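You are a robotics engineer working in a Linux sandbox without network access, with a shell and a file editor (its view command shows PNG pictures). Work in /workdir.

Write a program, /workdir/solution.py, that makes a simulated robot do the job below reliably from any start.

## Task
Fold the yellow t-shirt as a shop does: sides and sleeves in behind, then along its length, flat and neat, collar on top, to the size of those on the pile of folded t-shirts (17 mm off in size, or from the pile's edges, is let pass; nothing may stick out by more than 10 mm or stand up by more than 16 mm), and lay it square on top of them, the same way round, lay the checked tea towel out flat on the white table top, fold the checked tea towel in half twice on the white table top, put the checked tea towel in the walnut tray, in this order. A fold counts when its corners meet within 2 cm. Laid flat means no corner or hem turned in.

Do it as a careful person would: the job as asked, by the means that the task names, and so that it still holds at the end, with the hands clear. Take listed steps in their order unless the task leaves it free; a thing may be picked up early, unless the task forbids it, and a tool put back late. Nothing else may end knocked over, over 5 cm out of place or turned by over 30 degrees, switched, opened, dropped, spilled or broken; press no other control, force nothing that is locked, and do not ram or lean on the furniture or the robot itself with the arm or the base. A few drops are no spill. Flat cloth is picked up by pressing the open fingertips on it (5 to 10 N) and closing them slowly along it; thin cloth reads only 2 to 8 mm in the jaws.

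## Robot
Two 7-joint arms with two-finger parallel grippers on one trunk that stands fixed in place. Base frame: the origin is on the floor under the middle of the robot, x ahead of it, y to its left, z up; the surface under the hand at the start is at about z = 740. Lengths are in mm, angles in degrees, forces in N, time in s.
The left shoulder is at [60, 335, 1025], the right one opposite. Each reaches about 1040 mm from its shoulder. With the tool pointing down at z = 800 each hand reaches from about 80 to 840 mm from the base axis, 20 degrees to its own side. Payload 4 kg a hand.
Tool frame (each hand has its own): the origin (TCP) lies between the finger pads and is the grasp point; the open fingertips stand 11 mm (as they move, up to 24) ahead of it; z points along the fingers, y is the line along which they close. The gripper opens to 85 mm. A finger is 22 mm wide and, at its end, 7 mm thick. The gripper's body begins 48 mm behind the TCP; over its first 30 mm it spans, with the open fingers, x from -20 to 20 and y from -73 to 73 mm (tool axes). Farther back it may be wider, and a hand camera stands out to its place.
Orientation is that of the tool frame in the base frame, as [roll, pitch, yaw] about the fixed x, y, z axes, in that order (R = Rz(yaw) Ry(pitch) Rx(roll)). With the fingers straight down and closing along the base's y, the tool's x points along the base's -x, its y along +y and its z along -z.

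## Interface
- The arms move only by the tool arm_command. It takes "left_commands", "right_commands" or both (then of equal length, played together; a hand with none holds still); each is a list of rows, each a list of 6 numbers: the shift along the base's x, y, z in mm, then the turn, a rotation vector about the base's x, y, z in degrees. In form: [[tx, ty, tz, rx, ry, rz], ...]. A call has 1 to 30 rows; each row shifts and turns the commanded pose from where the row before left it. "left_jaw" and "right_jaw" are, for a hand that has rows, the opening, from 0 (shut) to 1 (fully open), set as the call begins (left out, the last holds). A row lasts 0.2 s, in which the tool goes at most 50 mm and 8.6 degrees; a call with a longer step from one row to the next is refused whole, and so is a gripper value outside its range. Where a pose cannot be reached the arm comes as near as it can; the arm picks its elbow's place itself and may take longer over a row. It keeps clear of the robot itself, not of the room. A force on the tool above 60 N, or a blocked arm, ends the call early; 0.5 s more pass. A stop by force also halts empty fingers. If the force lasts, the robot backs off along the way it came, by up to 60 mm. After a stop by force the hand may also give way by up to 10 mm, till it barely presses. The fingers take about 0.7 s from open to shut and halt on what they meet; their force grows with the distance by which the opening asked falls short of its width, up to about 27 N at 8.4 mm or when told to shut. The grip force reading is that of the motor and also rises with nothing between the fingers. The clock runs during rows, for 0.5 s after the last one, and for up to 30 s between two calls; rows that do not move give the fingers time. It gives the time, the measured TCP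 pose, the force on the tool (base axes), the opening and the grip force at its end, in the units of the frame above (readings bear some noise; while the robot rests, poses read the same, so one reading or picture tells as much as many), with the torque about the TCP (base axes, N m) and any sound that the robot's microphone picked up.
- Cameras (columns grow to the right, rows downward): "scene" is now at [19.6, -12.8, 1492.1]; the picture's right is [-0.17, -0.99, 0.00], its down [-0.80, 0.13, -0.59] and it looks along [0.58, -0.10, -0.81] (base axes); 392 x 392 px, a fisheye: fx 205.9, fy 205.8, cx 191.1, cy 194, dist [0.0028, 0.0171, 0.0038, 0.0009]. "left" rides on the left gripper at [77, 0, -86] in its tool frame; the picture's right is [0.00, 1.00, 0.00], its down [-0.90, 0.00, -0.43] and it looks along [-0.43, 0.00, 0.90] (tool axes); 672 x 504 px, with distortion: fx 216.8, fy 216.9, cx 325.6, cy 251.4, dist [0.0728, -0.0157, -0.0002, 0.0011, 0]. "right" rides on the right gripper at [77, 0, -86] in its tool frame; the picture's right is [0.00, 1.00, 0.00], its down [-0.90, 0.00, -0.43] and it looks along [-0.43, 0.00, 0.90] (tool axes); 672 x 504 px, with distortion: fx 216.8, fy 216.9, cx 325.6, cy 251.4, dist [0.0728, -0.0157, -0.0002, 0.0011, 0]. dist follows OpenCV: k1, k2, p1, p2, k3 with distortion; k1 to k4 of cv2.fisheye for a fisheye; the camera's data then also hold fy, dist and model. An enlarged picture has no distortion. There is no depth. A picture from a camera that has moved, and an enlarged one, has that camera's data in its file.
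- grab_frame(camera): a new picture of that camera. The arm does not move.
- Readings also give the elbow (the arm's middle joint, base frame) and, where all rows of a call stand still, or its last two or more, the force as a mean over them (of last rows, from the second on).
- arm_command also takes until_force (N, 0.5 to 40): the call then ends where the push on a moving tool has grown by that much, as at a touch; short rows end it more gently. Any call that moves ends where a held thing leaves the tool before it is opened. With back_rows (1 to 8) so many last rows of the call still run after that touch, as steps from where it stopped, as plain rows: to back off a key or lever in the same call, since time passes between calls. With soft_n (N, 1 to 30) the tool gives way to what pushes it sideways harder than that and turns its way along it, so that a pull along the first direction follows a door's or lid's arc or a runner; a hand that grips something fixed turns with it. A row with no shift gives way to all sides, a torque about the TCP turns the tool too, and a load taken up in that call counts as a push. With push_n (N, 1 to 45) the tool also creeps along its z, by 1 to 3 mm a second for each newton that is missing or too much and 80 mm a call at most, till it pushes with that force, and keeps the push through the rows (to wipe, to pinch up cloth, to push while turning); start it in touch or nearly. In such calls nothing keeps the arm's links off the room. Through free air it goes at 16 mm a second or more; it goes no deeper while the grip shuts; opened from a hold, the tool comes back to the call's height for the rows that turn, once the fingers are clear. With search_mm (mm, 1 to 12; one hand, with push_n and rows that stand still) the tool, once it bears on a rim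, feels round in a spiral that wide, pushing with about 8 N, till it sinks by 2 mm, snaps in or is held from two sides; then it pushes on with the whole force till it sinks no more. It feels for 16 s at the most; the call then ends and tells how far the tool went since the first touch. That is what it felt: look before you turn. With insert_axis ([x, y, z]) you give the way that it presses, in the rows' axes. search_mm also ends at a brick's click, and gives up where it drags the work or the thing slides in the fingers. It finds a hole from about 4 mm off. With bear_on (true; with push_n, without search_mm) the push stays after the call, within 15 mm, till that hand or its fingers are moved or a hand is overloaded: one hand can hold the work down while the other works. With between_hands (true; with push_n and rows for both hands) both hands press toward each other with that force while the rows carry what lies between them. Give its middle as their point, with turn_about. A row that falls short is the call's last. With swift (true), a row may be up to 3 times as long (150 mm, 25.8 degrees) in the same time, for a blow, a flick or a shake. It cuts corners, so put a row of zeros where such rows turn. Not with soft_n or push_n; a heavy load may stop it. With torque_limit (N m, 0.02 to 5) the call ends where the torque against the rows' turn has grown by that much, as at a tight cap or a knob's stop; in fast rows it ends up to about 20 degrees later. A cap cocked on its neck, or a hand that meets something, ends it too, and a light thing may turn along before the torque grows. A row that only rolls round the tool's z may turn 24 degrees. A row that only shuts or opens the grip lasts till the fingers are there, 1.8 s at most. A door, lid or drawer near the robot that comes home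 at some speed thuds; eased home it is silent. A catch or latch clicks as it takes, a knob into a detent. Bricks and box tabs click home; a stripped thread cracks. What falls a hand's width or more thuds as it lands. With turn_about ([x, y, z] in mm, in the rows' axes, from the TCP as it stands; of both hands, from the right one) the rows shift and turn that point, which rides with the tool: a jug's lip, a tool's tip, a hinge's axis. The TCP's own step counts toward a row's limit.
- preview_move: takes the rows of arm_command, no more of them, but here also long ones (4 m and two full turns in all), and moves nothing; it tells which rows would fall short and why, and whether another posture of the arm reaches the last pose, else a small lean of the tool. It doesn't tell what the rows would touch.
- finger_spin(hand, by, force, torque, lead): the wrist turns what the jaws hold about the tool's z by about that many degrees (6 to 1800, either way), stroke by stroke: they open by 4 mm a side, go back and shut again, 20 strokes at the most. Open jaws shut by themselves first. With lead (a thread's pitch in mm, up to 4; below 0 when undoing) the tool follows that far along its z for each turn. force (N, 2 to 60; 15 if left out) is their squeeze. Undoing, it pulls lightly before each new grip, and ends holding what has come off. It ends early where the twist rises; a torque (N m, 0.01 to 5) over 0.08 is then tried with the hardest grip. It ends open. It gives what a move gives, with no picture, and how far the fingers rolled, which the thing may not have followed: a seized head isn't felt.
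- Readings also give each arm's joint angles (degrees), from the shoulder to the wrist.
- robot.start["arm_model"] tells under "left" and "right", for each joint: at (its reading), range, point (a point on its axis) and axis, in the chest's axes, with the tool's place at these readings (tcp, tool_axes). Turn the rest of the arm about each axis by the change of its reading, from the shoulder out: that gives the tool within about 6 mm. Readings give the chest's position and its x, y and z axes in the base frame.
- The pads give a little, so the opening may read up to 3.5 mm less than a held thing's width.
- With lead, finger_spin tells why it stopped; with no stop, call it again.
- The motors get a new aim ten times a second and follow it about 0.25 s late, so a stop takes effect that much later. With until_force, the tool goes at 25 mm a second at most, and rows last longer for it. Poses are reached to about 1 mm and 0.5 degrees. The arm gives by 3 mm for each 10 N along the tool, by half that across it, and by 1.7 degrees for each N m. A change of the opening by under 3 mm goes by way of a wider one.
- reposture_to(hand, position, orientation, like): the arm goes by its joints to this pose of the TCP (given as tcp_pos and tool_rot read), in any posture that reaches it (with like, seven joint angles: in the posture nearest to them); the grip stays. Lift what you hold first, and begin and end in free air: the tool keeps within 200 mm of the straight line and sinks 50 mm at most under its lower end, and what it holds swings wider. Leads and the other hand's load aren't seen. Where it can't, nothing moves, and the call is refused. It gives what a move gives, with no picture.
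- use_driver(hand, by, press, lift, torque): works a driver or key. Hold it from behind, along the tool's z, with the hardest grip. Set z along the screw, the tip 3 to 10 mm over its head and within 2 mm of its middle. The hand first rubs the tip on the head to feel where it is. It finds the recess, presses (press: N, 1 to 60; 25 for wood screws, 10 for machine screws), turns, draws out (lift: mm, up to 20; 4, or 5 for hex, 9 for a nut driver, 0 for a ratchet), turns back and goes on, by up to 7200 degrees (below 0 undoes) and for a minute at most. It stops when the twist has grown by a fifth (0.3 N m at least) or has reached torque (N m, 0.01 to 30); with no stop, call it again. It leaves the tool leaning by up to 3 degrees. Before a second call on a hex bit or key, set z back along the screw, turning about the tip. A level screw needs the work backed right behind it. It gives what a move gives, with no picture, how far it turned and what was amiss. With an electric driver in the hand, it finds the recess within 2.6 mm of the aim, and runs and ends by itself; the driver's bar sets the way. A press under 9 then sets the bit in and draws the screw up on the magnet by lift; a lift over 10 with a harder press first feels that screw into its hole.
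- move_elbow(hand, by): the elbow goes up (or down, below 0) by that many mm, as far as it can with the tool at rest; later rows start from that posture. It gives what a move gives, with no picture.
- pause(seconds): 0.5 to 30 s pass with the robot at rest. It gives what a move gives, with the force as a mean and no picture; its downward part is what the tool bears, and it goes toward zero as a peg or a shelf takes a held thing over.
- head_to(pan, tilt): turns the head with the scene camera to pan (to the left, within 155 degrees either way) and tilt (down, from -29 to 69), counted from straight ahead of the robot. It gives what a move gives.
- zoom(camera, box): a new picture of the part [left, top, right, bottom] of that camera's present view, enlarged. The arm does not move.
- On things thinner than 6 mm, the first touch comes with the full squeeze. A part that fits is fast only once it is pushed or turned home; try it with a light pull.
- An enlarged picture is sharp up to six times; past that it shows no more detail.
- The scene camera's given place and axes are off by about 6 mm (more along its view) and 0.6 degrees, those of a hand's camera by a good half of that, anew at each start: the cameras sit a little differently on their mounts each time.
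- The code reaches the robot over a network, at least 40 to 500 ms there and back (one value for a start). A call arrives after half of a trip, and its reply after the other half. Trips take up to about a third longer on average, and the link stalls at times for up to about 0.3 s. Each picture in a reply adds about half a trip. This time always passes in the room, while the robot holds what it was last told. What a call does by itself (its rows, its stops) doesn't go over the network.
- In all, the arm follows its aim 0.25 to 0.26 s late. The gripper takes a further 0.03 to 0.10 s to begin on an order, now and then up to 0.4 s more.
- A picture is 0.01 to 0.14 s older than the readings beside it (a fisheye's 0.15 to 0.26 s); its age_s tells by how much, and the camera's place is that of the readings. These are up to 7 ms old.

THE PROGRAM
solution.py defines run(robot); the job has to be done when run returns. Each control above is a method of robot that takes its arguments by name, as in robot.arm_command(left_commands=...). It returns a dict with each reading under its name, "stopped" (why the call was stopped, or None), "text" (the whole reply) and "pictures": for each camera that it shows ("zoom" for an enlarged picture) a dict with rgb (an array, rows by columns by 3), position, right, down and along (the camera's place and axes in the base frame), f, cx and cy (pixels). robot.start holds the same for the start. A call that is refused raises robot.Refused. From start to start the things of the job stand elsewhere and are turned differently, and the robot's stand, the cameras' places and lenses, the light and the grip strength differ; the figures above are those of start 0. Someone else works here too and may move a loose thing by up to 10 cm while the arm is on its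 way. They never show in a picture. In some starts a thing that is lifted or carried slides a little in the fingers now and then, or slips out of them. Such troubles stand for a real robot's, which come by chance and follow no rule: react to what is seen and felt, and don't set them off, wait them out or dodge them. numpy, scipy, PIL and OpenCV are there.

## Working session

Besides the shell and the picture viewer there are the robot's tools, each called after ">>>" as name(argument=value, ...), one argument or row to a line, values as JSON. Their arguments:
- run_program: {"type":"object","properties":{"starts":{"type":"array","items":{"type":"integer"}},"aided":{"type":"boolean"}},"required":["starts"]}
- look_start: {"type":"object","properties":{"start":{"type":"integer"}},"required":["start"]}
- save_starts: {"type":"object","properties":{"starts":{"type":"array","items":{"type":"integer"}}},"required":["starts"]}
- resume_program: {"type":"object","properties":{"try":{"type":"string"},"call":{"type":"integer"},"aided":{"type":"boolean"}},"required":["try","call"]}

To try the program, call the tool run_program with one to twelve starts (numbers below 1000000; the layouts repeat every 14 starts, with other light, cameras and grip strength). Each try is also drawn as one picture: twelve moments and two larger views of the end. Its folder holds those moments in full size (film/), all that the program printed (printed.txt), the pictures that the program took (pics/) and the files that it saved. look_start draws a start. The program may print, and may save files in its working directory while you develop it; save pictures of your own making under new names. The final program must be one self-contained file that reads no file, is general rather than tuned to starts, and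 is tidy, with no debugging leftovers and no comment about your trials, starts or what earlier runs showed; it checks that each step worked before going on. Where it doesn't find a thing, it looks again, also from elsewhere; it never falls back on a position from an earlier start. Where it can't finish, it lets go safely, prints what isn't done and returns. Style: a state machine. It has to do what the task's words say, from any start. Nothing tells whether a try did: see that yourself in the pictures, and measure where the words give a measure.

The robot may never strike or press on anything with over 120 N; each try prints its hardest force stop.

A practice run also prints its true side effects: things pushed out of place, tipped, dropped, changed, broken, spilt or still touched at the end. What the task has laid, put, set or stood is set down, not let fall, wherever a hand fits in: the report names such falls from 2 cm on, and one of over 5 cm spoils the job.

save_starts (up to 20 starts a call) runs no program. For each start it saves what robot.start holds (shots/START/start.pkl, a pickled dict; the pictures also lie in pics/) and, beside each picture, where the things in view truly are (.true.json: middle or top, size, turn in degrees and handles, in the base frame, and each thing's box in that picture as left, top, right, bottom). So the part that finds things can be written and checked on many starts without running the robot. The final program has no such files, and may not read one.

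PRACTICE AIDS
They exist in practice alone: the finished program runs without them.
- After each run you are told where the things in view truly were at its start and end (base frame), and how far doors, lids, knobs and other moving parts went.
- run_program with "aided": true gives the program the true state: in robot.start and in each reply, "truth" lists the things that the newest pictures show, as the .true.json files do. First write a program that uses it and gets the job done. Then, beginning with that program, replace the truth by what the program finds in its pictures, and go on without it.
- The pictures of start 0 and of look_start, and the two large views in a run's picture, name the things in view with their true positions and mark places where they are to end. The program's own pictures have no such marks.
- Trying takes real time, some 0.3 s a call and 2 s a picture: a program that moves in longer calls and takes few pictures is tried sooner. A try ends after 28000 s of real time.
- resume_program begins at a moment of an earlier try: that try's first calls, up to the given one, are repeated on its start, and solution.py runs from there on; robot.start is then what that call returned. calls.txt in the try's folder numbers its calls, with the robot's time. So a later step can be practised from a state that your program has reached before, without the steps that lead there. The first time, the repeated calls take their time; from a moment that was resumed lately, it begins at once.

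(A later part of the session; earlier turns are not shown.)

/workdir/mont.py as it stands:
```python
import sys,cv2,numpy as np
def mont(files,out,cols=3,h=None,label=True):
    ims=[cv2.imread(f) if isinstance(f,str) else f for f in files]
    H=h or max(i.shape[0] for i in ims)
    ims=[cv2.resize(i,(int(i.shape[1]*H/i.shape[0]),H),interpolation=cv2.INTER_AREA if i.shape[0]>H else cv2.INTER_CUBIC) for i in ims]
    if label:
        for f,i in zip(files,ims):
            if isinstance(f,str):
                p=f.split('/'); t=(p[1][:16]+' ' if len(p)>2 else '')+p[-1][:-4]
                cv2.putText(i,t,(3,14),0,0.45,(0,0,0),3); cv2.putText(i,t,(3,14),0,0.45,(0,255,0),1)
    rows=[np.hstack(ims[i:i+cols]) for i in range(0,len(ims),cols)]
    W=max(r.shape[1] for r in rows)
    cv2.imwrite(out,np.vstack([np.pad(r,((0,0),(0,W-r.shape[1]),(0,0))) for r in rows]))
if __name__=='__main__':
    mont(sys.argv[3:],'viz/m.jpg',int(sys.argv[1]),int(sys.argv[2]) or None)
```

```bash
cd /workdir; for s in 321 324 329 335 343; do echo "== $s"; grep -E "^RES (pres|poss|check)|FAULT|SETBACK|NOTE (folded|in tray)" runs/034_start$s/log.txt | cut -c1-170; done
```

```text
== 321
RES preskim p8 c180 0.51 top 12 [-5, -2, 6] [2, 1, 8] x [760, 765] z [7, 9, 1, 1]
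RES posskim p8 c184 0.51 top 12 [-5, -2, 6] [2, 0, 7] x [760, 765] z [7, 8, 1, 1]
RES check_f p9 c188 0.51 top 12 [-5, -2, 6] [2, 0, 7] x [760, 765] z [7, 8, 1, 1]
NOTE folded? [-3, -4] [0, 6] [[-5, -14], [-7, -5]] [4, 3, 2, -2]
RES preskim p11 c218 0.26 top 18 rel [[0, 0, 5], [2, 0, 3], [2, 4, 1], [-4, -3, 11]] MAX 13 mean [624, -66]
RES posskim p11 c222 0.26 top 18 rel [[0, 0, 5], [2, 0, 3], [2, 4, 1], [-4, -3, 11]] MAX 13 mean [624, -66]
RES check_f p12 c225 0.26 top 18 rel [[0, 0, 5], [2, 0, 3], [2, 4, 1], [-4, -3, 11]] MAX 13 mean [624, -66]
NOTE folded? [-3, -3] [2, 4] [[-4, -11], [-13, -3]] [-1, 5, 2, 2]
NOTE in tray? -13 [4, -3]
RES check_t p15 c265 0.26 top 24 rel [[0, -2, 10], [3, 3, 9], [2, 4, 7], [-6, -4, 16]] MAX 14 mean [651, -59]
== 324
RES preskim p12 c260 0.52 top 18 [2, 1, 1] [-13, -3, 17] x [758, 761] z [4, 18, 1, 3]
RES posskim p12 c264 0.52 top 16 [3, 1, 0] [-7, 4, 11] x [761, 764] z [3, 12, 1, 3]
RES check_f p13 c268 0.52 top 17 [3, 1, 0] [-7, 4, 12] x [761, 764] z [3, 13, 1, 3]
NOTE folded? [1, -4] [6, 8] [[0, -14], [-6, -5]] [1, 7, 3, -2]
RES preskim p15 c297 0.26 top 19 rel [[2, -1, 10], [-2, 1, 2], [-4, -4, 1], [3, 4, 10]] MAX 14 mean [621, -12]
RES posskim p15 c301 0.26 top 19 rel [[2, 0, 7], [-2, 2, 1], [-4, -3, 1], [3, 2, 8]] MAX 11 mean [621, -13]
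RES check_f p16 c304 0.26 top 19 rel [[2, 0, 7], [-2, 2, 1], [-4, -3, 1], [3, 2, 8]] MAX 11 mean [621, -13]
NOTE folded? [-3, -5] [3, 0] [[-5, -11], [-10, -13]] [2, 5, 1, 3]
NOTE in tray? -13 [0, 0]
RES check_t p19 c343 0.26 top 28 rel [[2, 0, 15], [0, 2, 9], [0, -1, 7], [-2, 0, 17]] MAX 10 mean [658, -11]
== 329
RES preskim p6 c136 0.51 top 11 [2, 2, 5] [-2, 7, 1] x [762, 764] z [6, 2, 1, 1]
RES posskim p6 c140 0.51 top 10 [3, 3, 3] [0, 6, 0] x [762, 765] z [4, 1, 1, 1]
RES check_f p7 c144 0.51 top 10 [3, 3, 3] [0, 6, 0] x [762, 765] z [4, 1, 1, 1]
NOTE folded? [0, -3] [4, 4] [[-1, -6], [-9, -10]] [1, 4, 3, 0]
RES preskim p9 c174 0.26 top 17 rel [[-1, -4, 6], [4, 0, 2], [-2, 0, 1], [-1, 3, 14]] MAX 13 mean [616, 15]
RES posskim p9 c178 0.26 top 18 rel [[0, -2, 5], [4, 3, 2], [-2, 3, 1], [-3, -4, 13]] MAX 15 mean [652, -15]
RES check_f p10 c181 0.26 top 18 rel [[0, -2, 5], [4, 3, 2], [-2, 3, 1], [-3, -4, 13]] MAX 15 mean [652, -15]
NOTE folded? [-1, -1] [3, 5] [[-7, -3], [-7, -6]] [0, 4, 4, 0]
NOTE in tray? -12 [5, -3]
RES check_t p13 c220 0.26 top 21 rel [[0, -4, 12], [7, 6, 7], [-1, 4, 7], [-6, -4, 19]] MAX 20 mean [659, -16]
== 335
RES preskim p9 c198 0.5 top 16 [0, 1, -11] [-11, 3, -2] x [763, 764] z [4, 1, 3, 15]
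RES posskim p9 c202 0.51 top 16 [-1, 11, -5] [-20, 10, 0] x [778, 798] z [4, 1, 1, 9]
RES check_f p10 c206 0.51 top 16 [-1, 11, -5] [-20, 10, 0] x [778, 798] z [4, 1, 1, 9]
NOTE folded? [5, -6] [9, 1] [[-2, -7], [-7, -10]] [1, 1, -4, 10]
RES preskim p12 c236 0.26 top 25 rel [[-12, -10, 8], [10, 19, 1], [0, -4, 1], [2, -6, 2]] MAX 38 mean [626, -82]
RES posskim p12 c240 0.26 top 25 rel [[-12, -10, 4], [10, 20, 1], [0, -4, 1], [2, -6, 2]] MAX 37 mean [626, -82]
RES check_f p13 c243 0.26 top 25 rel [[-12, -10, 4], [10, 20, 1], [0, -4, 1], [2, -6, 2]] MAX 37 mean [626, -82]
NOTE folded? [0, -8] [9, -3] [[-3, -11], [-6, -20]] [1, 2, 3, 5]
NOTE in tray? -12 [3, -1]
RES check_t p16 c282 0.26 top 26 rel [[-17, -10, 13], [13, 17, 7], [1, -2, 7], [2, -4, 8]] MAX 41 mean [654, -83]
== 343
RES preskim p8 c168 0.51 top 15 [6, 3, 7] [-13, -1, 10] x [754, 758] z [8, 11, 1, 1]
RES posskim p8 c172 0.52 top 15 [6, 3, 4] [-8, 6, 9] x [758, 760] z [5, 10, 1, 1]
RES check_f p9 c176 0.52 top 15 [6, 3, 4] [-8, 6, 9] x [758, 760] z [5, 10, 1, 1]
NOTE folded? [-1, -5] [6, 1] [[-2, -21], [-9, -23]] [3, 12, 3, 8]
RES preskim p11 c206 0.26 top 21 rel [[0, -1, 10], [-1, 1, 8], [-4, -5, 1], [4, 6, 8]] MAX 15 mean [622, -30]
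RES posskim p11 c210 0.26 top 21 rel [[0, -1, 9], [0, 0, 7], [-4, -5, 1], [4, 6, 7]] MAX 15 mean [622, -30]
RES check_f p12 c213 0.26 top 21 rel [[0, -1, 9], [0, 0, 7], [-4, -5, 1], [4, 6, 7]] MAX 15 mean [622, -30]
NOTE folded? [-2, -1] [2, 8] [[-5, -14], [-9, -1]] [7, 4, 2, -4]
NOTE in tray? -13 [-1, -2]
RES check_t p15 c253 0.26 top 21 rel [[3, 1, 15], [1, 0, 14], [-3, -4, 7], [0, 3, 16]] MAX 12 mean [655, -33]
```

```bash
cd /workdir; for s in 320 322 323 325 326; do echo "== $s"; grep -E "^STATE|FAULT|SETBACK|NOTE (packet|strip|first|by end)" runs/034_start$s/log.txt | grep -v "spread_shirt" | cut -c1-110; done
```

```text
== 320
STATE survey call 2 sim 1.3 real 2
STATE park_tray call 22 sim 36.9 real 63
STATE shake_out_shirt call 36 sim 53.6 real 135
STATE lift_shirt call 53 sim 87.3 real 505
STATE lift_shirt call 72 sim 134.2 real 1089
STATE lift_shirt call 92 sim 170.4 real 1419
NOTE by end [[496, 20], [681, 208]] True
STATE lift_shirt call 110 sim 200.2 real 1662
NOTE by end [[533, -110], [491, 140]] False
STATE fold_first_side call 129 sim 234.1 real 1867
STATE fold_second_side call 151 sim 293.1 real 2176
NOTE first side [89, 90] 7 [438, 347] 112639
STATE fetch_pile call 168 sim 324.1 real 2322
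NOTE strip [482, 178] 92 [439, 190] [177, 182] 3 5
STATE fold_onto_pile call 185 sim 347.1 real 2356
STATE check_shirt call 198 sim 380.4 real 2523
NOTE packet [2, -4] [[2, 0], [-10, 5]] 1 2 0
== 322
STATE survey call 2 sim 1.3 real 3
STATE park_tray call 22 sim 36.7 real 67
STATE park_tray call 32 sim 52.5 real 97
STATE shake_out_shirt call 38 sim 56.7 real 109
STATE lift_shirt call 53 sim 82.4 real 471
STATE lift_shirt call 72 sim 125.8 real 1237
NOTE by end [[765, -94], [617, 107]] False
STATE lift_shirt call 93 sim 170.4 real 1581
NOTE by end [[416, -97], [425, 162]] False
STATE fold_first_side call 112 sim 204.0 real 1798
STATE fold_second_side call 130 sim 242.1 real 1978
NOTE first side [88, 91] 4 [436, 348] 113933
STATE fetch_pile call 145 sim 264.5 real 2079
NOTE strip [486, 185] 90 [432, 190] [188, 173] 3 4
STATE fold_onto_pile call 162 sim 285.7 real 2115
STATE check_shirt call 180 sim 339.1 real 2458
NOTE packet [12, -3] [[-7, 13], [-8, -10]] 2 2 0
== 323
STATE survey call 2 sim 1.2 real 3
STATE park_tray call 22 sim 33.3 real 58
STATE park_tray call 32 sim 44.6 real 78
STATE shake_out_shirt call 38 sim 47.5 real 88
STATE lift_shirt call 53 sim 71.0 real 301
STATE lift_shirt call 68 sim 99.5 real 581
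NOTE by end [[744, -139], [635, 95]] True
STATE lift_shirt call 87 sim 134.1 real 896
NOTE by end [[516, -106], [507, 155]] True
STATE lift_shirt call 104 sim 160.3 real 1130
NOTE by end [[516, -111], [509, 138]] False
STATE lift_shirt call 121 sim 188.3 real 1362
NOTE by end [[410, -98], [415, 168]] False
STATE fold_first_side call 142 sim 234.3 real 1659
STATE fold_second_side call 165 sim 290.0 real 1947
NOTE first side [89, 90] 3 [433, 340] 108330
STATE fetch_pile call 180 sim 313.2 real 2052
NOTE strip [482, 170] 90 [433, 194] [186, 173] 2 9
STATE fold_onto_pile call 198 sim 337.8 real 2087
STATE check_shirt call 213 sim 375.2 real 2237
NOTE packet [5, -4] [[-2, 9], [-7, 7]] 2 2 0
== 325
STATE survey call 2 sim 1.1 real 3
STATE park_tray call 22 sim 35.9 real 57
STATE shake_out_shirt call 36 sim 48.9 real 113
STATE lift_shirt call 51 sim 75.2 real 386
STATE lift_shirt call 70 sim 120.3 real 1068
STATE lift_shirt call 91 sim 166.5 real 1490
NOTE by end [[607, -180], [863, -133]] True
STATE lift_shirt call 111 sim 201.8 real 1708
NOTE by end [[762, 142], [752, -117]] False
STATE fold_first_side call 132 sim 250.2 real 2012
STATE fold_second_side call 164 sim 316.0 real 2376
NOTE first side [92, 81] 4 [454, 361] 115449
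STATE fetch_pile call 181 sim 342.6 real 2540
NOTE strip [484, 163] 88 [438, 189] [183, 169] 3 11
STATE fold_onto_pile call 198 sim 364.2 real 2576
STATE check_shirt call 216 sim 414.0 real 2848
== 326
STATE survey call 2 sim 1.5 real 3
STATE park_tray call 22 sim 39.2 real 65
STATE park_tray call 32 sim 54.7 real 90
STATE shake_out_shirt call 47 sim 76.0 real 168
STATE lift_shirt call 62 sim 104.9 real 415
STATE lift_shirt call 74 sim 125.8 real 551
STATE lift_shirt call 91 sim 165.1 real 1020
STATE lift_shirt call 110 sim 202.6 real 1396
STATE lift_shirt call 127 sim 232.9 real 1571
NOTE by end [[767, -206], [519, -133]] False
STATE fold_first_side call 148 sim 282.5 real 1892
STATE fold_second_side call 166 sim 327.9 real 2084
NOTE first side [92, 87] 7 [434, 337] 111048
STATE fetch_pile call 185 sim 372.6 real 2303
NOTE strip [479, 159] 89 [430, 195] [191, 167] 6 5
STATE fold_onto_pile call 203 sim 401.7 real 2342
STATE check_shirt call 220 sim 448.3 real 2648
```

```bash
cd /workdir; awk '/^RES preskim/{f=1} f{print} /^RES posskim/{f=0; print "--"}' runs/034_start335/log.txt | cut -c1-190; echo =====; awk '/^RES preskim/{f=1} f{print} /^RES posskim/{f=0; print "--"}' runs/034_start329/log.txt | cut -c1-190; ls runs/034_start335/ | grep jpg
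```

```text
RES preskim p9 c198 0.5 top 16 [0, 1, -11] [-11, 3, -2] x [763, 764] z [4, 1, 3, 15]
199 arm_command real 5.0 (1143) sim 396.1 rows 11 {'left_jaw': 0.09, 'right_jaw': 0.09} 
      l [737.3, 163.8, 790.7] F[-0.1, -0.4, 0.3] w7.0 g0 q[22, 70, 32, 36, -30, 79, -139]
      r [725.5, -56.9, 789.9] F[0.2, 0.4, -0.6] w7.7 g0 q[27, 71, 19, 31, -19, 77, -151]
200 arm_command real 3.6 (1147) sim 397.4 rows 3 {'left_jaw': 0.09, 'right_jaw': 0.09} 
      l [736.8, 164.0, 773.6] F[0.2, -0.1, -0.6] w7.0 g0 q[22, 71, 31, 37, -30, 77, -138]
      r [725.6, -57.0, 772.9] F[-0.1, 0.1, -0.5] w7.7 g0 q[27, 72, 19, 32, -19, 75, -151]
201 arm_command real 16.1 (1163) sim 401.1 rows 15  
      l [787.0, 218.2, 820.7] F[0.4, 0.4, -0.3] w7.0 g0 q[16, 69, 31, 32, -30, 76, -135]
      r [775.3, -111.7, 821.9] F[-0.8, -0.2, -0.9] w7.7 g0 q[21, 69, 19, 31, -19, 73, -146]
202 zoom real 2.1 (1165)
RES posskim p9 c202 0.51 top 16 [-1, 11, -5] [-20, 10, 0] x [778, 798] z [4, 1, 1, 9]
--
RES preskim p12 c236 0.26 top 25 rel [[-12, -10, 8], [10, 19, 1], [0, -4, 1], [2, -6, 2]] MAX 38 mean [626, -82]
237 arm_command real 3.0 (1387) sim 479.6 rows 11 {'right_jaw': 0.09} 
      r [589.9, -57.7, 790.8] F[0.1, 0.3, 0.2] w8.8 g0 q[35, 54, 17, 72, -17, 57, -150]
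238 arm_command real 2.1 (1389) sim 481.0 rows 3 {'right_jaw': 0.09} 
      r [588.2, -54.0, 775.8] F[0.0, 0.3, -0.2] w8.8 g0 q[36, 55, 17, 72, -17, 56, -151]
239 arm_command real 9.2 (1398) sim 484.7 rows 15  
      r [641.8, -108.9, 823.1] F[-0.8, -0.4, -0.4] w8.8 g0 q[28, 54, 17, 63, -15, 65, -147]
240 zoom real 1.8 (1400)
RES posskim p12 c240 0.26 top 25 rel [[-12, -10, 4], [10, 20, 1], [0, -4, 1], [2, -6, 2]] MAX 37 mean [626, -82]
--
=====
RES preskim p6 c136 0.51 top 11 [2, 2, 5] [-2, 7, 1] x [762, 764] z [6, 2, 1, 1]
137 arm_command real 14.2 (829) sim 262.7 rows 11 {'left_jaw': 0.09, 'right_jaw': 0.09} 
      l [729.4, 234.7, 790.3] F[-0.3, -0.5, 1.3] w7.8 g0 q[13, 65, 15, 46, -15, 71, -137]
      r [722.5, 12.1, 790.5] F[-0.3, 0.6, 1.5] w7.5 g0 q[31, 71, 18, 31, -18, 72, -157]
138 arm_command real 3.5 (832) sim 264.0 rows 3 {'left_jaw': 0.09, 'right_jaw': 0.09} 
      l [728.9, 235.4, 772.3] F[0.1, 0.1, -0.3] w7.8 g0 q[13, 66, 15, 46, -15, 69, -136]
      r [720.6, 12.7, 773.6] F[-0.1, -0.0, -0.5] w7.5 g0 q[32, 72, 18, 32, -18, 70, -157]
139 arm_command real 14.9 (847) sim 267.8 rows 15  
      l [781.3, 287.3, 820.8] F[-0.2, 0.2, -1.1] w7.8 g0 q[7, 69, 16, 29, -15, 79, -134]
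      r [772.6, -40.7, 822.9] F[0.9, 0.5, 1.7] w7.5 g0 q[26, 69, 18, 31, -18, 69, -152]
140 zoom real 1.1 (848)
RES posskim p6 c140 0.51 top 10 [3, 3, 3] [0, 6, 0] x [762, 765] z [4, 1, 1, 1]
--
RES preskim p9 c174 0.26 top 17 rel [[-1, -4, 6], [4, 0, 2], [-2, 0, 1], [-1, 3, 14]] MAX 13 mean [616, 15]
175 arm_command real 3.1 (1105) sim 336.6 rows 11 {'right_jaw': 0.09} 
      r [583.6, 49.4, 792.2] F[-0.3, -0.1, 0.3] w8.8 g0 q[42, 60, 15, 56, -14, 65, -163]
176 arm_command real 4.9 (1110) sim 337.8 rows 3 {'right_jaw': 0.09} 
      r [585.0, 52.7, 776.2] F[0.2, -0.3, 0.0] w8.8 g0 q[42, 62, 15, 56, -15, 64, -163]
177 arm_command real 16.6 (1127) sim 341.4 rows 15  
      r [638.2, -1.6, 824.0] F[-0.3, -0.5, -0.1] w8.8 g0 q[35, 60, 14, 48, -12, 72, -159]
178 zoom real 1.2 (1128)
RES posskim p9 c178 0.26 top 18 rel [[0, -2, 5], [4, 3, 2], [-2, 3, 1], [-3, -4, 13]] MAX 15 mean [652, -15]
--
v01_spread_towel_towel.jpg
v02_spread_towel_towel.jpg
v03_spread_towel_towel.jpg
v04_spread_towel_towel.jpg
v05_spread_towel_towel.jpg
v06_spread_towel_towel.jpg
v07_spread_towel_towel.jpg
v08_spread_towel_towel.jpg
v09_edge_towel_towel.jpg
v10_check_fold_towel.jpg
v11_edge_towel_towel.jpg
v12_edge_towel_towel.jpg
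v13_check_fold_towel.jpg
v14_edge_towel_towel.jpg
v15_edge_towel_towel.jpg
v16_check_towel_towel.jpg
v17_check_towel_top.jpg
```

```bash
cd /workdir; for s in 333 338; do echo "== $s"; grep -E "^STATE (lift|smooth|shift|check|park|edge)|FAULT|SETBACK|^RES|NOTE (lift|trail|stroke)" runs/034_start$s/log.txt | cut -c1-190; done; cat src/b_motion.py
```

```text
== 333
STATE park_tray call 22 sim 38.1 real 66
RES spread_ p1 c27 0.23 top 69
STATE lift_towel call 27 sim 38.1 real 73
NOTE trail [398, 403]
RES spread_ p2 c40 0.29 top 61
STATE lift_towel call 40 sim 66.1 real 201
NOTE lift False [[659, 505], [580, 151]]
SETBACK lift_towel the left hand is empty
RES spread_ p3 c61 0.28 top 60
STATE lift_towel call 61 sim 98.8 real 312
NOTE lift False [[660, 503], [570, 146]]
RES spread_ p4 c76 0.27 top 55
STATE lift_towel call 76 sim 131.0 real 438
NOTE lift False [[813, 399], [878, 35]]
RES spread_ p5 c92 0.61 top 40
STATE lift_towel call 92 sim 163.2 real 551
NOTE lift True [[636, 347], [635, -16]]
RES spread_ p6 c109 0.97 top 14 sides [-6, -6, -30, -42] z [7, 1, 1, 5] D 52 vis 95 [-36, -24, -14, -17] [5, 21, 8, 4] D 26
STATE smooth_towel call 109 sim 198.1 real 658
NOTE stroke 0
NOTE stroke 2
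RES spread_ p7 c137 0.97 top 9 sides [-5, -10, -33, -31] z [6, 1, 1, 3] D 49 vis 95 [-22, -31, -17, -15] [6, 19, 8, 3] D 23
STATE lift_towel call 137 sim 249.1 real 828
NOTE lift True [[672, 413], [393, 434]]
RES spread_ p8 c154 0.46 top 36
STATE lift_towel call 154 sim 290.1 real 991
NOTE lift True [[575, 159], [339, 28]]
RES spread_ p9 c177 0.71 top 27
STATE lift_towel call 177 sim 341.4 real 1205
NOTE lift True [[845, 270], [572, 269]]
NOTE lift True [[845, 270], [572, 269]]
RES spread_ p10 c195 0.97 top 17 sides [-16, -45, -36, -19] z [1, 1, 1, 1] D 64 vis 95 [-27, -17, -21, -30] [8, 14, 5, 15] D 7
STATE shift_towel call 195 sim 377.4 real 1310
RES spread_ p11 c207 0.98 top 14 sides [1, -5, -33, -23] z [1, 1, 1, 1] D 25 vis 96 [-14, -9, -25, -27] [6, 2, 5, 14] D 4
STATE smooth_towel call 207 sim 393.0 real 1341
NOTE stroke 0
NOTE stroke 2
RES spread_ p12 c238 0.99 top 13 sides [-1, -3, -33, -17] z [1, 1, 1, 1] D 24 vis 97 [-11, -10, -18, -28] [4, 2, 5, 16] D 1
STATE smooth_towel call 238 sim 454.0 real 1467
NOTE stroke 3
RES spread_ p13 c256 0.99 top 13 sides [-1, -3, -27, -20] z [1, 1, 1, 1] D 24 vis 97 [-12, -10, -21, -23] [4, 2, 4, 15] D 2
STATE smooth_towel call 256 sim 481.1 real 1517
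NOTE stroke 2
NOTE stroke 3
RES spread_ p14 c287 0.99 top 12 sides [-1, -2, -25, -21] z [1, 1, 3, 1] D 26 vis 97 [-13, -11, -25, -21] [3, 3, 4, 17] D 1
STATE lift_towel call 287 sim 539.1 real 1622
NOTE lift True [[796, 6], [806, 289]]
RES spread_ p15 c311 0.97 top 14 sides [-20, -5, -14, -11] z [2, 1, 3, 1] D 22 vis 95 [-22, -16, -13, -30] [-6, 19, 4, 12] D 6
STATE smooth_towel call 311 sim 586.0 real 1759
NOTE stroke 0
NOTE stroke 2
RES spread_ p16 c342 0.99 top 11 sides [-8, -1, -21, -15] z [1, 6, 2, 1] D 26 vis 97 [-17, -20, -7, -16] [3, 15, 4, 2] D 4
STATE smooth_towel call 342 sim 650.2 real 1889
NOTE stroke 1
NOTE stroke 3
RES spread_ p17 c373 0.99 top 11 sides [-3, -3, -17, -16] z [1, 6, 2, 1] D 25 vis 97 [-15, -19, -8, -12] [2, 14, 4, 0] D 3
STATE smooth_towel call 373 sim 702.4 real 1996
NOTE stroke 1
RES spread_ p18 c391 0.99 top 11 sides [-3, -3, -15, -18] z [1, 6, 2, 1] D 25 vis 98 [-16, -16, -8, -12] [2, 12, 3, 0] D 3
STATE lift_towel call 391 sim 729.0 real 2050
NOTE lift True [[440, -5], [868, 4]]
NOTE lift True [[440, -5], [868, 4]]
RES spread_ p19 c417 0.96 top 24 sides [-46, -14, -7, -4] z [1, 4, 1, 1] D 26 vis 93 [-12, -11, -27, -35] [10, 8, 6, -1] D 22
STATE smooth_towel call 417 sim 791.1 real 2240
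NOTE stroke 0
NOTE stroke 2
RES spread_ p20 c445 0.97 top 16 sides [-29, -14, -2, -2] z [1, 1, 1, 1] D 22 vis 95 [-11, -11, -28, -23] [7, 5, 3, 7] D 18
STATE lift_towel call 445 sim 846.8 real 2403
NOTE lift True [[440, 16], [722, 0]]
RES spread_ p21 c473 0.97 top 13 sides [-1, -6, -26, -10] z [1, 10, 1, 9] D 10 vis 96 [-15, -7, -14, -39] [9, 8, 4, 10] D -2
STATE smooth_towel call 473 sim 900.5 real 2587
NOTE stroke 0
NOTE stroke 2
== 338
STATE park_tray call 22 sim 37.2 real 59
STATE park_tray call 32 sim 52.6 real 87
RES spread_ p1 c38 0.2 top 66
STATE lift_towel call 38 sim 55.9 real 96
NOTE trail [553, 394]
RES spread_ p2 c53 0.32 top 55
STATE lift_towel call 53 sim 87.5 real 225
NOTE lift False [[630, 490], [540, 88]]
RES spread_ p3 c71 0.57 top 32
STATE lift_towel call 71 sim 122.9 real 402
NOTE lift True [[769, 476], [563, 333]]
NOTE lift True [[769, 476], [563, 333]]
RES spread_ p4 c91 0.29 top 52
STATE lift_towel call 91 sim 170.7 real 1058
NOTE lift False [[847, 122], [402, 186]]
RES spread_ p5 c111 0.46 top 38
STATE lift_towel call 111 sim 212.7 real 1546
NOTE lift False [[811, 417], [679, 6]]
RES spread_ p6 c128 0.54 top 46
STATE lift_towel call 128 sim 247.4 real 1742
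NOTE trail [575, 88]
RES spread_ p7 c141 0.43 top 42
STATE lift_towel call 141 sim 270.9 real 1869
NOTE lift False [[615, 448], [463, 47]]
RES spread_ p8 c158 0.33 top 36
STATE lift_towel call 158 sim 307.2 real 2157
NOTE lift False [[803, 118], [453, -20]]
RES spread_ p9 c174 0.4 top 45
STATE lift_towel call 174 sim 337.3 real 2253
NOTE lift False [[610, 306], [388, 2]]
RES spread_ p10 c191 0.47 top 44
STATE lift_towel call 191 sim 370.8 real 2380
NOTE trail [618, 307]
RES spread_ p11 c204 0.36 top 32
STATE lift_towel call 204 sim 393.7 real 2468
NOTE lift False [[618, 441], [525, 5]]
# ---------------------------------------------------------------- arms
# A hand pose is [x, y, height, yaw, lean_x, lean_y]: the middle of the shut fingertips,
# their lowest point's height over the table, the heading of the camera's side, and the
# angle by which the fingers lean from straight down toward x and y.

SHOULDER = {hand: np.array([60.0, 335.0 * SIDE[hand], 1025.0]) for hand in HANDS}
UPPER_ARM, FOREARM, WRIST_TO_TIP, TCP_TO_TIP = 421.0, 314.0, 334.0, 24.0
MIN_STRETCH, MAX_STRETCH, MAX_WRIST_BEND = 300.0, 712.0, 108.0
MAX_LEAN, MAX_LEAN_BACK = 50.0, 35.0
FULL_OPENING = 85.0
ROW_MM, ROW_DEG = 49.0, 8.4
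SETTLE = 3
EMPTY_JAWS, ONE_LAYER, TWO_LAYERS, FRONT_AND_BACK, FIRM_GRIP = 0.9, 0.6, 1.75, 2.45, 14.0
ARM_GAP = 14.0
HAND_SPHERES = np.array([[0, 0, -15, 22], [0, 35, -75, 35], [0, -35, -75, 35], [0, 0, -140, 45], [0, 0, -200, 48],
                         [0, 0, -265, 50], [80, 0, -115, 32], [60, 0, -190, 45], [-40, 0, -105, 28]])
SPHERE_RADII = np.r_[HAND_SPHERES[:, 3], [58] * 7]


def pose(xy, height, yaw, lean=(0.0, 0.0)):
    return np.array([xy[0], xy[1], height, yaw, lean[0], lean[1]], float)


def raised(p, by):
    return p + [0, 0, by, 0, 0, 0]


def pointing(lean):
    """Direction of the fingers for a lean."""
    a = np.radians(norm(lean))[..., None]
    return np.concatenate([unit(lean) * np.sin(a), -np.cos(a)], axis=-1)


def lean_rotation(lean):
    return Rotation.from_rotvec([lean[1], -lean[0], 0], degrees=True)


def tool_rotation(p):
    return lean_rotation(p[4:]) * Rotation.from_euler("xyz", [180, 0, p[3]], degrees=True)


def finger_dip(axes, opening=0.0):
    """How far the lowest corner of a finger lies under the middle of the shut tips."""
    return 11 * abs(axes[2, 0]) + (opening / 2 + 7) * abs(axes[2, 1])


def finger_retreat(opening):
    """How far the fingertips draw back as the jaws open."""
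    return max(0.0, 56.5 - np.sqrt(57.15 ** 2 - (opening / 2 - 5) ** 2))


class Arms:
    """Moves the fingertips of both hands along paths of hand poses."""

    def __init__(self, robot):
        self.robot = robot
        self.reading = robot.start
        self.table_z = 740.0
        self.at = {hand: np.zeros(6) for hand in HANDS}
        self.jaws = dict.fromkeys(HANDS, FULL_OPENING)
        self.sync()

    # -- readings

    def call(self, name, **arguments):
        try:
            reply = getattr(self.robot, name)(**arguments)
        except self.robot.Refused as refusal:
            raise Setback(f"{name} was refused: {refusal}") from refusal
        if "left_tcp_pos" in reply:
            self.reading = reply
        return reply

    def measured(self, hand):
        """Middle of the shut fingertips and the tool's rotation, as read."""
        turn = Rotation.from_euler("xyz", self.reading[hand + "_tool_rot"], degrees=True)
        return self.reading[hand + "_tcp_pos"] + turn.apply([0, 0, TCP_TO_TIP]), turn

    def sync(self, hands=HANDS):
        for hand in hands:
            tip, turn = self.measured(hand)
            axes = turn.as_matrix()
            lean = unit(axes[:2, 2]) * np.degrees(np.arccos(np.clip(-axes[2, 2], -1, 1)))
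            yaw = heading((lean_rotation(lean).inv() * turn).apply([1, 0, 0]))
            roll = -SIDE[hand] * self.reading[hand + "_joint angles"][6]
            near = heading(tip - SHOULDER[hand]) + roll
            height = tip[2] - finger_dip(axes) - self.table_z
            self.at[hand] = pose(tip, height, near + wrap(yaw - near), lean)

    def width(self, hand):
        return self.reading[hand + "_gripper_width"]

    def force(self, hand):
        return np.array(self.reading.get(hand + "_mean force", self.reading[hand + "_contact_force"]))

    def holds(self, hand):
        return EMPTY_JAWS < self.width(hand) and self.jaws[hand] == 0

    # -- a rough model of the arm, elbow up

    def posture(self, hand, p, lean):
        """Elbow, wrist and whether the arm reaches, for one or many leans."""
        fingers = pointing(lean)
        wrist = p[:3] + [0, 0, self.table_z] - WRIST_TO_TIP * fingers
        span = norm(wrist - SHOULDER[hand])[..., None]
        out = (wrist - SHOULDER[hand]) / span
        up = unit([0, 0, 1] - out * out[..., 2:])
        along = np.minimum((span ** 2 + UPPER_ARM ** 2 - FOREARM ** 2) / (2 * span), UPPER_ARM)
        elbow = SHOULDER[hand] + out * along + up * np.sqrt(UPPER_ARM ** 2 - along ** 2)
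        bend = (unit(wrist - elbow) * fingers).sum(axis=-1)
        sideways = abs((left_of(unit(out[..., :2])) * fingers[..., :2]).sum(axis=-1))
        fits = (span[..., 0] <= MAX_STRETCH) & (norm((span * out)[..., :2]) >= MIN_STRETCH - 70 * sideways)
        return elbow, wrist, fits & (bend >= np.cos(np.radians(MAX_WRIST_BEND)))

    def within_reach(self, hand, p):
        """The pose, leaning to or from the shoulder as much as the reach needs."""
        extra = np.arange(-70, 95, 0.5)
        leans = p[4:] + extra[:, None] * unit(p[:2] - SHOULDER[hand][:2])
        reaches = self.posture(hand, p, leans)[2]
        return np.r_[p[:4], leans[np.where(reaches, abs(extra), 200 + abs(extra - 60)).argmin()]]

    def spheres(self, hand, p):
        """Centres of the spheres that enclose a hand and its forearm."""
        elbow, wrist, _ = self.posture(hand, p, p[4:])
        on_tool = tool_rotation(p).apply(HAND_SPHERES[:, :3]) + p[:3] + [0, 0, self.table_z]
        return np.vstack([on_tool, np.linspace(wrist, elbow, len(SPHERE_RADII) - len(on_tool))])

    # -- moving

    def tcp(self, p):
        turn = tool_rotation(p)
        axes = turn.as_matrix()
        return p[:3] + [0, 0, self.table_z + finger_dip(axes)] - TCP_TO_TIP * axes[:, 2], turn

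    def row(self, a, b):
        (from_place, from_turn), (to_place, to_turn) = self.tcp(a), self.tcp(b)
        return np.r_[to_place - from_place, (to_turn * from_turn.inv()).as_rotvec(degrees=True)]

    def rows(self, path, hands, scale=1.0):
        """Rows for a path: a list of {hand: pose, "step": mm a row}. Also its last poses."""
        rows = {hand: [] for hand in hands}
        aim = {hand: self.at[hand] for hand in hands}
        now = dict(aim)
        for way in path:
            goal = {hand: way.get(hand, aim[hand]) for hand in hands}
            travel = max(norm(goal[hand][:3] - aim[hand][:3]) for hand in hands)
            count = max(1, int(np.ceil(travel / way.get("step", ROW_MM * scale))))
            for _ in range(6):
                poses = {hand: [now[hand]] + [self.within_reach(hand, p) for p in
                                              np.linspace(aim[hand], goal[hand], count + 1)[1:]]
                         for hand in hands}
                steps = np.array([[self.row(a, b) for a, b in itertools.pairwise(poses[hand])]
                                  for hand in hands])
                load = np.maximum(norm(steps[..., :3]) / ROW_MM, norm(steps[..., 3:]) / ROW_DEG)
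                load = load.max(axis=0) / scale
                if np.median(load) <= 1:
                    break
                count = int(np.ceil(count * np.median(load) * 1.02))
            for hand, of_hand in zip(hands, steps):
                for step, parts in zip(of_hand, np.maximum(1, np.ceil(load)).astype(int)):
                    rows[hand] += [(step / parts).tolist()] * parts
            aim, now = goal, {hand: poses[hand][-1] for hand in hands}
        return rows, now

    def move(self, *path, jaws=None, rest=0, **options):
        """Follow a path, then rest for some rows. jaws: {hand: opening in mm}, set first."""
        jaws = jaws or {}
        self.jaws.update(jaws)
        hands = [hand for hand in HANDS if hand in jaws or any(hand in way for way in path)]
        rows, end = self.rows(path, hands, 2.9 if options.get("swift") else 1.0)
        rows = {hand: rows[hand] + [[0.0] * 6] * rest for hand in hands}
        openings = {hand + "_jaw": float(np.clip(w / FULL_OPENING, 0, 1)) for hand, w in jaws.items()}
        for first in range(0, len(rows[hands[0]]), 30):
            commands = {hand + "_commands": rows[hand][first:first + 30] for hand in hands}
            reply = self.call("arm_command", **commands, **openings, **options)
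            openings = {}
            fell_short = "out of reach" in reply["text"]
            if reply["stopped"] or fell_short:
                self.sync(hands)
                if "until_force" in options and not fell_short:
                    return reply
                if path and "left the tool" in reply["text"] and all(self.jaws[hand] for hand in hands):
                    return self.move(path[-1], rest=1, **options)
                raise Setback(reply["stopped"] or "a hand fell short of its path")
        self.at.update(end)
        if "push_n" in options:
            self.sync(hands)
        return self.reading

    def can_follow(self, plan):
        path = [{hand: raised(track[0], 110) for hand, track in plan.items()}, *as_path(plan)]
        for scale in (4, 8, 16):
            rows, _ = self.rows(path, list(plan), scale)
            if max(map(len, rows.values())) <= 30:
                break
        reply = self.call("preview_move", **{hand + "_commands": rows[hand][:30] for hand in plan})
        return "fall short" not in reply["text"]

    def rest_pose(self, hand):
        return pose([380, 520 * SIDE[hand]], 260, 0)

    def reset_posture(self, hand):
        """Go by the joints to the resting pose, with the wrist in the middle of its range."""
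        place, turn = self.tcp(self.rest_pose(hand))
        self.call("reposture_to", hand=hand, position=place.tolist(),
                  orientation=turn.as_euler("xyz", degrees=True).tolist(),
                  like=[-30, 12, 0, 102, 0, 66, 30])
        self.sync([hand])

    def withdraw(self, hands=HANDS):
        """Take the hands up and out of the head camera's view."""
        away = [hand for hand in hands if norm(self.at[hand] - self.rest_pose(hand)) > 25]
        if away:
            self.move({hand: raised(self.at[hand], max(0, 130 - self.at[hand][2])) for hand in away},
                      {hand: self.rest_pose(hand) for hand in away}, rest=1)
            self.sync(away)
        for hand in away:
            elbow = self.posture(hand, self.at[hand], self.at[hand][4:])[0]
            joints = self.reading[hand + "_joint angles"]
            if norm(elbow - self.reading[hand + "_elbow"]) > 70 or abs(joints[2]) > 60 or joints[5] < 0:
                self.reset_posture(hand)

    def feel_height(self, spot, above):
        """Height of what lies at a spot, felt with the shut fingertips."""
        (hand, track), = self.choose([[pose(spot, above, 0)]], 90).items()
        self.hover({hand: track[0]}, 0, 40)
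        self.move({hand: track[0]}, rest=1)
        self.move({hand: raised(track[0], -above), "step": 3}, until_force=3)
        height = self.at[hand][2]
        self.move({hand: raised(track[0], 40)})
        return height

    # -- choosing hands and wrist angles

    def variants(self, hand, track, slack):
        """(cost, track, spheres) for the ways a hand can pinch at track[0] and follow the rest."""
        found = []
        tilts = np.arange(-MAX_LEAN_BACK, MAX_LEAN + 1)
        for twist, half_turns in itertools.product({0, slack / 2, -slack / 2, slack, -slack}, range(-3, 4)):
            turned = np.array(track) + [0, 0, 0, twist + 180 * half_turns, 0, 0]
            roll = np.abs(turned[:, 3] - heading(turned[:, :2] - SHOULDER[hand][:2])).max()
            camera = ray(turned[:, 3])
            possible = tilts[self.posture(hand, turned[0], tilts[:, None] * camera[0])[2]]
            for extra in (0, 12, -12, 25, -25) if roll <= 160 and len(possible) else ():
                forward = (turned[:, 4:] * camera).sum(axis=1)
                wanted = np.clip(forward + extra, -MAX_LEAN_BACK, MAX_LEAN)
                tilted = turned.copy()
                tilted[:, 4:] += (wanted - forward)[:, None] * camera
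                tilted[0, 4:] = possible[np.abs(possible - wanted[0]).argmin()] * camera[0]
                forced = [norm(self.within_reach(hand, tilted[i]) - turned[i]) for i in (0, -1)]
                cost = 0.5 * abs(twist) + forced[0] + 0.7 * forced[1] + 0.05 * roll + max(0, roll - 125)
                found.append((cost + 0.1 * abs(extra), tilted))
        return [(cost, track, np.array([self.spheres(hand, self.within_reach(hand, p)) for p in track]))
                for cost, track in sorted(found, key=lambda variant: variant[0])[:30]]

    def plans(self, tracks, slack=20.0, orders=None):
        """(cost, {hand: track}) for one or two equally long tracks, cheapest first."""
        found = []
        for order in orders or itertools.permutations(HANDS, len(tracks)):
            options = [self.variants(hand, track, slack) for hand, track in zip(order, tracks)]
            for choice in itertools.product(*options):
                costs, chosen, spheres = zip(*choice)
                gap = forearm_gap = np.inf
                if len(choice) == 2:
                    apart = norm(spheres[0][:, :, None] - spheres[1][:, None]).min(axis=0)
                    gaps = apart - SPHERE_RADII[:, None] - SPHERE_RADII
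                    gap, forearm_gap = gaps.min(), min(gaps[-5:].min(), gaps[:, -5:].min())
                if gap >= ARM_GAP and forearm_gap >= 2 * ARM_GAP:
                    cramped = 0.5 * max(0, 50 - gap) + 2 * max(0, 45 - forearm_gap)
                    found.append((sum(costs) + cramped, dict(zip(order, chosen))))
        return sorted(found, key=lambda plan: plan[0])

    def first_workable(self, plans):
        """A cheap one of the (cost, plan) that the robot says it can follow; the hands swap roles in turn."""
        by_roles = {}
        for _, plan in sorted(plans, key=lambda plan: plan[0]):
            by_roles.setdefault(tuple(plan), []).append(plan)
        for rank, ranked in itertools.product((0, 1, 3, 7, 15, 30, 60, 100), by_roles.values()):
            if rank < len(ranked) and self.can_follow(ranked[rank]):
                return ranked[rank]
        raise OutOfReach("no way to reach that")

    def choose(self, tracks, slack=20.0):
        return self.first_workable(self.plans(tracks, slack))

    # -- cloth

    def hover(self, poses, opening, *heights):
        self.move(*({hand: raised(p, height) for hand, p in poses.items()} for height in heights),
                  jaws=dict.fromkeys(poses, opening), rest=1)
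        self.sync(poses)

    def bear(self, hands, press, **options):
        """Let fingertips that nearly touch sink till they press."""
        for _ in range(4):
            self.move({hand: self.at[hand] for hand in hands}, rest=2, push_n=press, **options)
            if min(self.force(hand)[2] for hand in hands) > 0.4 * press:
                break

    def pinch(self, poses, opening=36.0, press=7.0):
        """Press the open fingertips on the cloth and shut them along it; an empty hand tries wider."""
        for wider in (0, 8, 16):
            low = {hand: raised(p, 2 - finger_retreat(opening + wider)) for hand, p in poses.items()}
            self.move({**low, "step": 5}, until_force=2 * press)
            if any(self.at[hand][2] > p[2] + 20 for hand, p in low.items()):
                raise Setback("something hard is under the fingers")
            self.bear(poses, press)
            self.shut(poses, press)
            poses = {hand: p for hand, p in poses.items() if not self.holds(hand)}
            if not poses:
                return
            self.move({hand: raised(p, 16) for hand, p in poses.items()},
                      jaws=dict.fromkeys(poses, opening + wider + 8), rest=1)
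        self.check_hold(poses)

    def shut(self, hands, press):
        self.move(jaws=dict.fromkeys(hands, 0), rest=1, push_n=press)
        for _ in range(2):
            weak = [hand for hand in hands if self.reading[hand + "_finger_force"] < FIRM_GRIP]
            for opening in (3.2, 0) if weak else ():
                self.move(jaws=dict.fromkeys(weak, opening), rest=1)

    def slide(self, plan, press):
        """Press the fingertips lightly on what lies under them and shift them as the plan's tracks do."""
        tracks = {hand: self.at[hand] + (track - track[0]) * [1, 1, 0, 1, 0, 0] for hand, track in plan.items()}
        self.move(*as_path(tracks, 0, 1) * 2, *as_path(tracks, 1, step=10), push_n=press)

    def check_hold(self, hands):
        for hand in hands:
            if not self.holds(hand):
                raise Setback(f"the {hand} hand is empty")

    def let_go(self, hands, opening=30.0, away=None, rise=12.0):
        """Open the jaws and draw the fingers out, shifting by away[hand] on the way up."""
        away = away or {}
        axes = {hand: tool_rotation(self.at[hand]).as_matrix() for hand in hands}
        self.move({hand: raised(self.at[hand], finger_dip(axes[hand], opening) - finger_dip(axes[hand]))
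                   for hand in hands}, jaws=dict.fromkeys(hands, opening), rest=1)
        out = {hand: self.at[hand] + pose(away.get(hand, (0, 0)), rise, 0) for hand in hands}
        self.move({**out, "step": 20}, {hand: raised(p, 80) for hand, p in out.items()})


def as_path(plan, first=0, last=None, **extra):
    """The waypoints of a plan as a path."""
    count = len(next(iter(plan.values())))
    return [{**{hand: track[i] for hand, track in plan.items()}, **extra} for i in range(count)[first:last]]
```

```bash
cd /workdir; python3 mont.py 3 520 runs/034_start335/v09*.jpg runs/034_start335/v10*.jpg runs/034_start335/v12*.jpg runs/034_start335/v13*.jpg runs/034_start335/v17*.jpg runs/034_start329/v14*.jpg; grep -E "^RES|^   T check" runs/034_start335/log.txt | tail -22 | cut -c1-200
```

```text
RES spread_ p8 c176 0.98 top 9 sides [-4, -3, 0, -5] z [4, 2, 1, 1] D 8 vis 96 [-13, -12, -9, -8] [-2, -3, 5, 3] D -10
   T checke {'own_corners': [[762, -88, 744], [764, 203, 742], [334, 213, 730], [333, -80, 729]], 'lies_open': 0.97, 'top_z': 748, 'corners': [[334, 213, 730], [333, -80, 729], [762, -88, 744], [764, 
RES edge_to p9 c187 0.97 top 8 [429, -8, 15] [430, -10, 12] x [333, 334] z [4, 2, -10, -11]
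RES preskim p9 c198 0.5 top 16 [0, 1, -11] [-11, 3, -2] x [763, 764] z [4, 1, 3, 15]
RES posskim p9 c202 0.51 top 16 [-1, 11, -5] [-20, 10, 0] x [778, 798] z [4, 1, 1, 9]
   T checke {'own_corners': [[806, -120, 744], [778, 172, 741], [798, 162, 741], [807, -131, 749]], 'lies_open': 0.51, 'top_z': 756, 'corners': [[578, 158, 741], [593, -139, 741], [807, -131, 749], [7
RES check_f p10 c206 0.51 top 16 [-1, 11, -5] [-20, 10, 0] x [778, 798] z [4, 1, 1, 9]
   T checke {'own_corners': [[383, -93, 744], [679, -68, 741], [667, -90, 741], [372, -92, 749]], 'lies_open': 0.5, 'top_z': 755, 'corners': [[372, 120, 742], [372, -92, 749], [667, -90, 741], [661, 1
RES edge_to p11 c217 0.5 top 15 [11, -1, -5] [12, 22, 0] x [372, 383] z [4, 1, 1, 9]
   T checke {'own_corners': [[341, -92, 743], [637, -73, 741], [624, -95, 741], [330, -91, 749]], 'lies_open': 0.51, 'top_z': 756, 'corners': [[332, 121, 739], [330, -91, 749], [624, -95, 741], [627, 
RES edge_to p12 c225 0.51 top 16 [11, -1, -6] [13, 22, 0] x [330, 341] z [3, 1, 1, 9]
RES preskim p12 c236 0.26 top 25 rel [[-12, -10, 8], [10, 19, 1], [0, -4, 1], [2, -6, 2]] MAX 38 mean [626, -82]
RES posskim p12 c240 0.26 top 25 rel [[-12, -10, 4], [10, 20, 1], [0, -4, 1], [2, -6, 2]] MAX 37 mean [626, -82]
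   T checke {'own_corners': [[613, -92, 744], [636, -63, 741], [625, -86, 741], [628, -89, 742]], 'lies_open': 0.26, 'top_z': 765, 'corners': [[480, 125, 760], [483, -92, 749], [628, -89, 742], [616, 
RES check_f p13 c243 0.26 top 25 rel [[-12, -10, 4], [10, 20, 1], [0, -4, 1], [2, -6, 2]] MAX 37 mean [626, -82]
   T checke {'own_corners': [[449, -93, 748], [476, -64, 741], [465, -87, 741], [467, -89, 742]], 'lies_open': 0.27, 'top_z': 759, 'corners': [[318, 125, 752], [323, -91, 732], [467, -89, 742], [458, 
RES edge_to p14 c251 0.27 top 19 rel [[-15, -10, 8], [12, 19, 1], [1, -4, 1], [3, -6, 2]] MAX 40 mean [464, -83]
   T checke {'own_corners': [[449, -93, 748], [476, -64, 741], [465, -87, 741], [467, -89, 742]], 'lies_open': 0.27, 'top_z': 759, 'corners': [[318, 125, 752], [323, -91, 732], [467, -89, 742], [458, 
RES edge_to p15 c267 0.27 top 19 rel [[-15, -10, 8], [12, 19, 1], [1, -4, 1], [3, -6, 2]] MAX 40 mean [464, -83]
   T checke {'own_corners': [[637, -93, 753], [667, -66, 747], [655, -85, 747], [656, -87, 748]], 'lies_open': 0.26, 'top_z': 766, 'corners': [[510, 129, 765], [511, -84, 750], [656, -87, 748], [650, 
RES check_t p16 c282 0.26 top 26 rel [[-17, -10, 13], [13, 17, 7], [1, -2, 7], [2, -4, 8]] MAX 41 mean [654, -83]
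   T checke {'own_corners': [[637, -93, 753], [667, -66, 747], [655, -85, 747], [656, -87, 748]], 'lies_open': 0.26, 'top_z': 766, 'corners': [[510, 129, 765], [511, -84, 750], [656, -87, 748], [650, 
```

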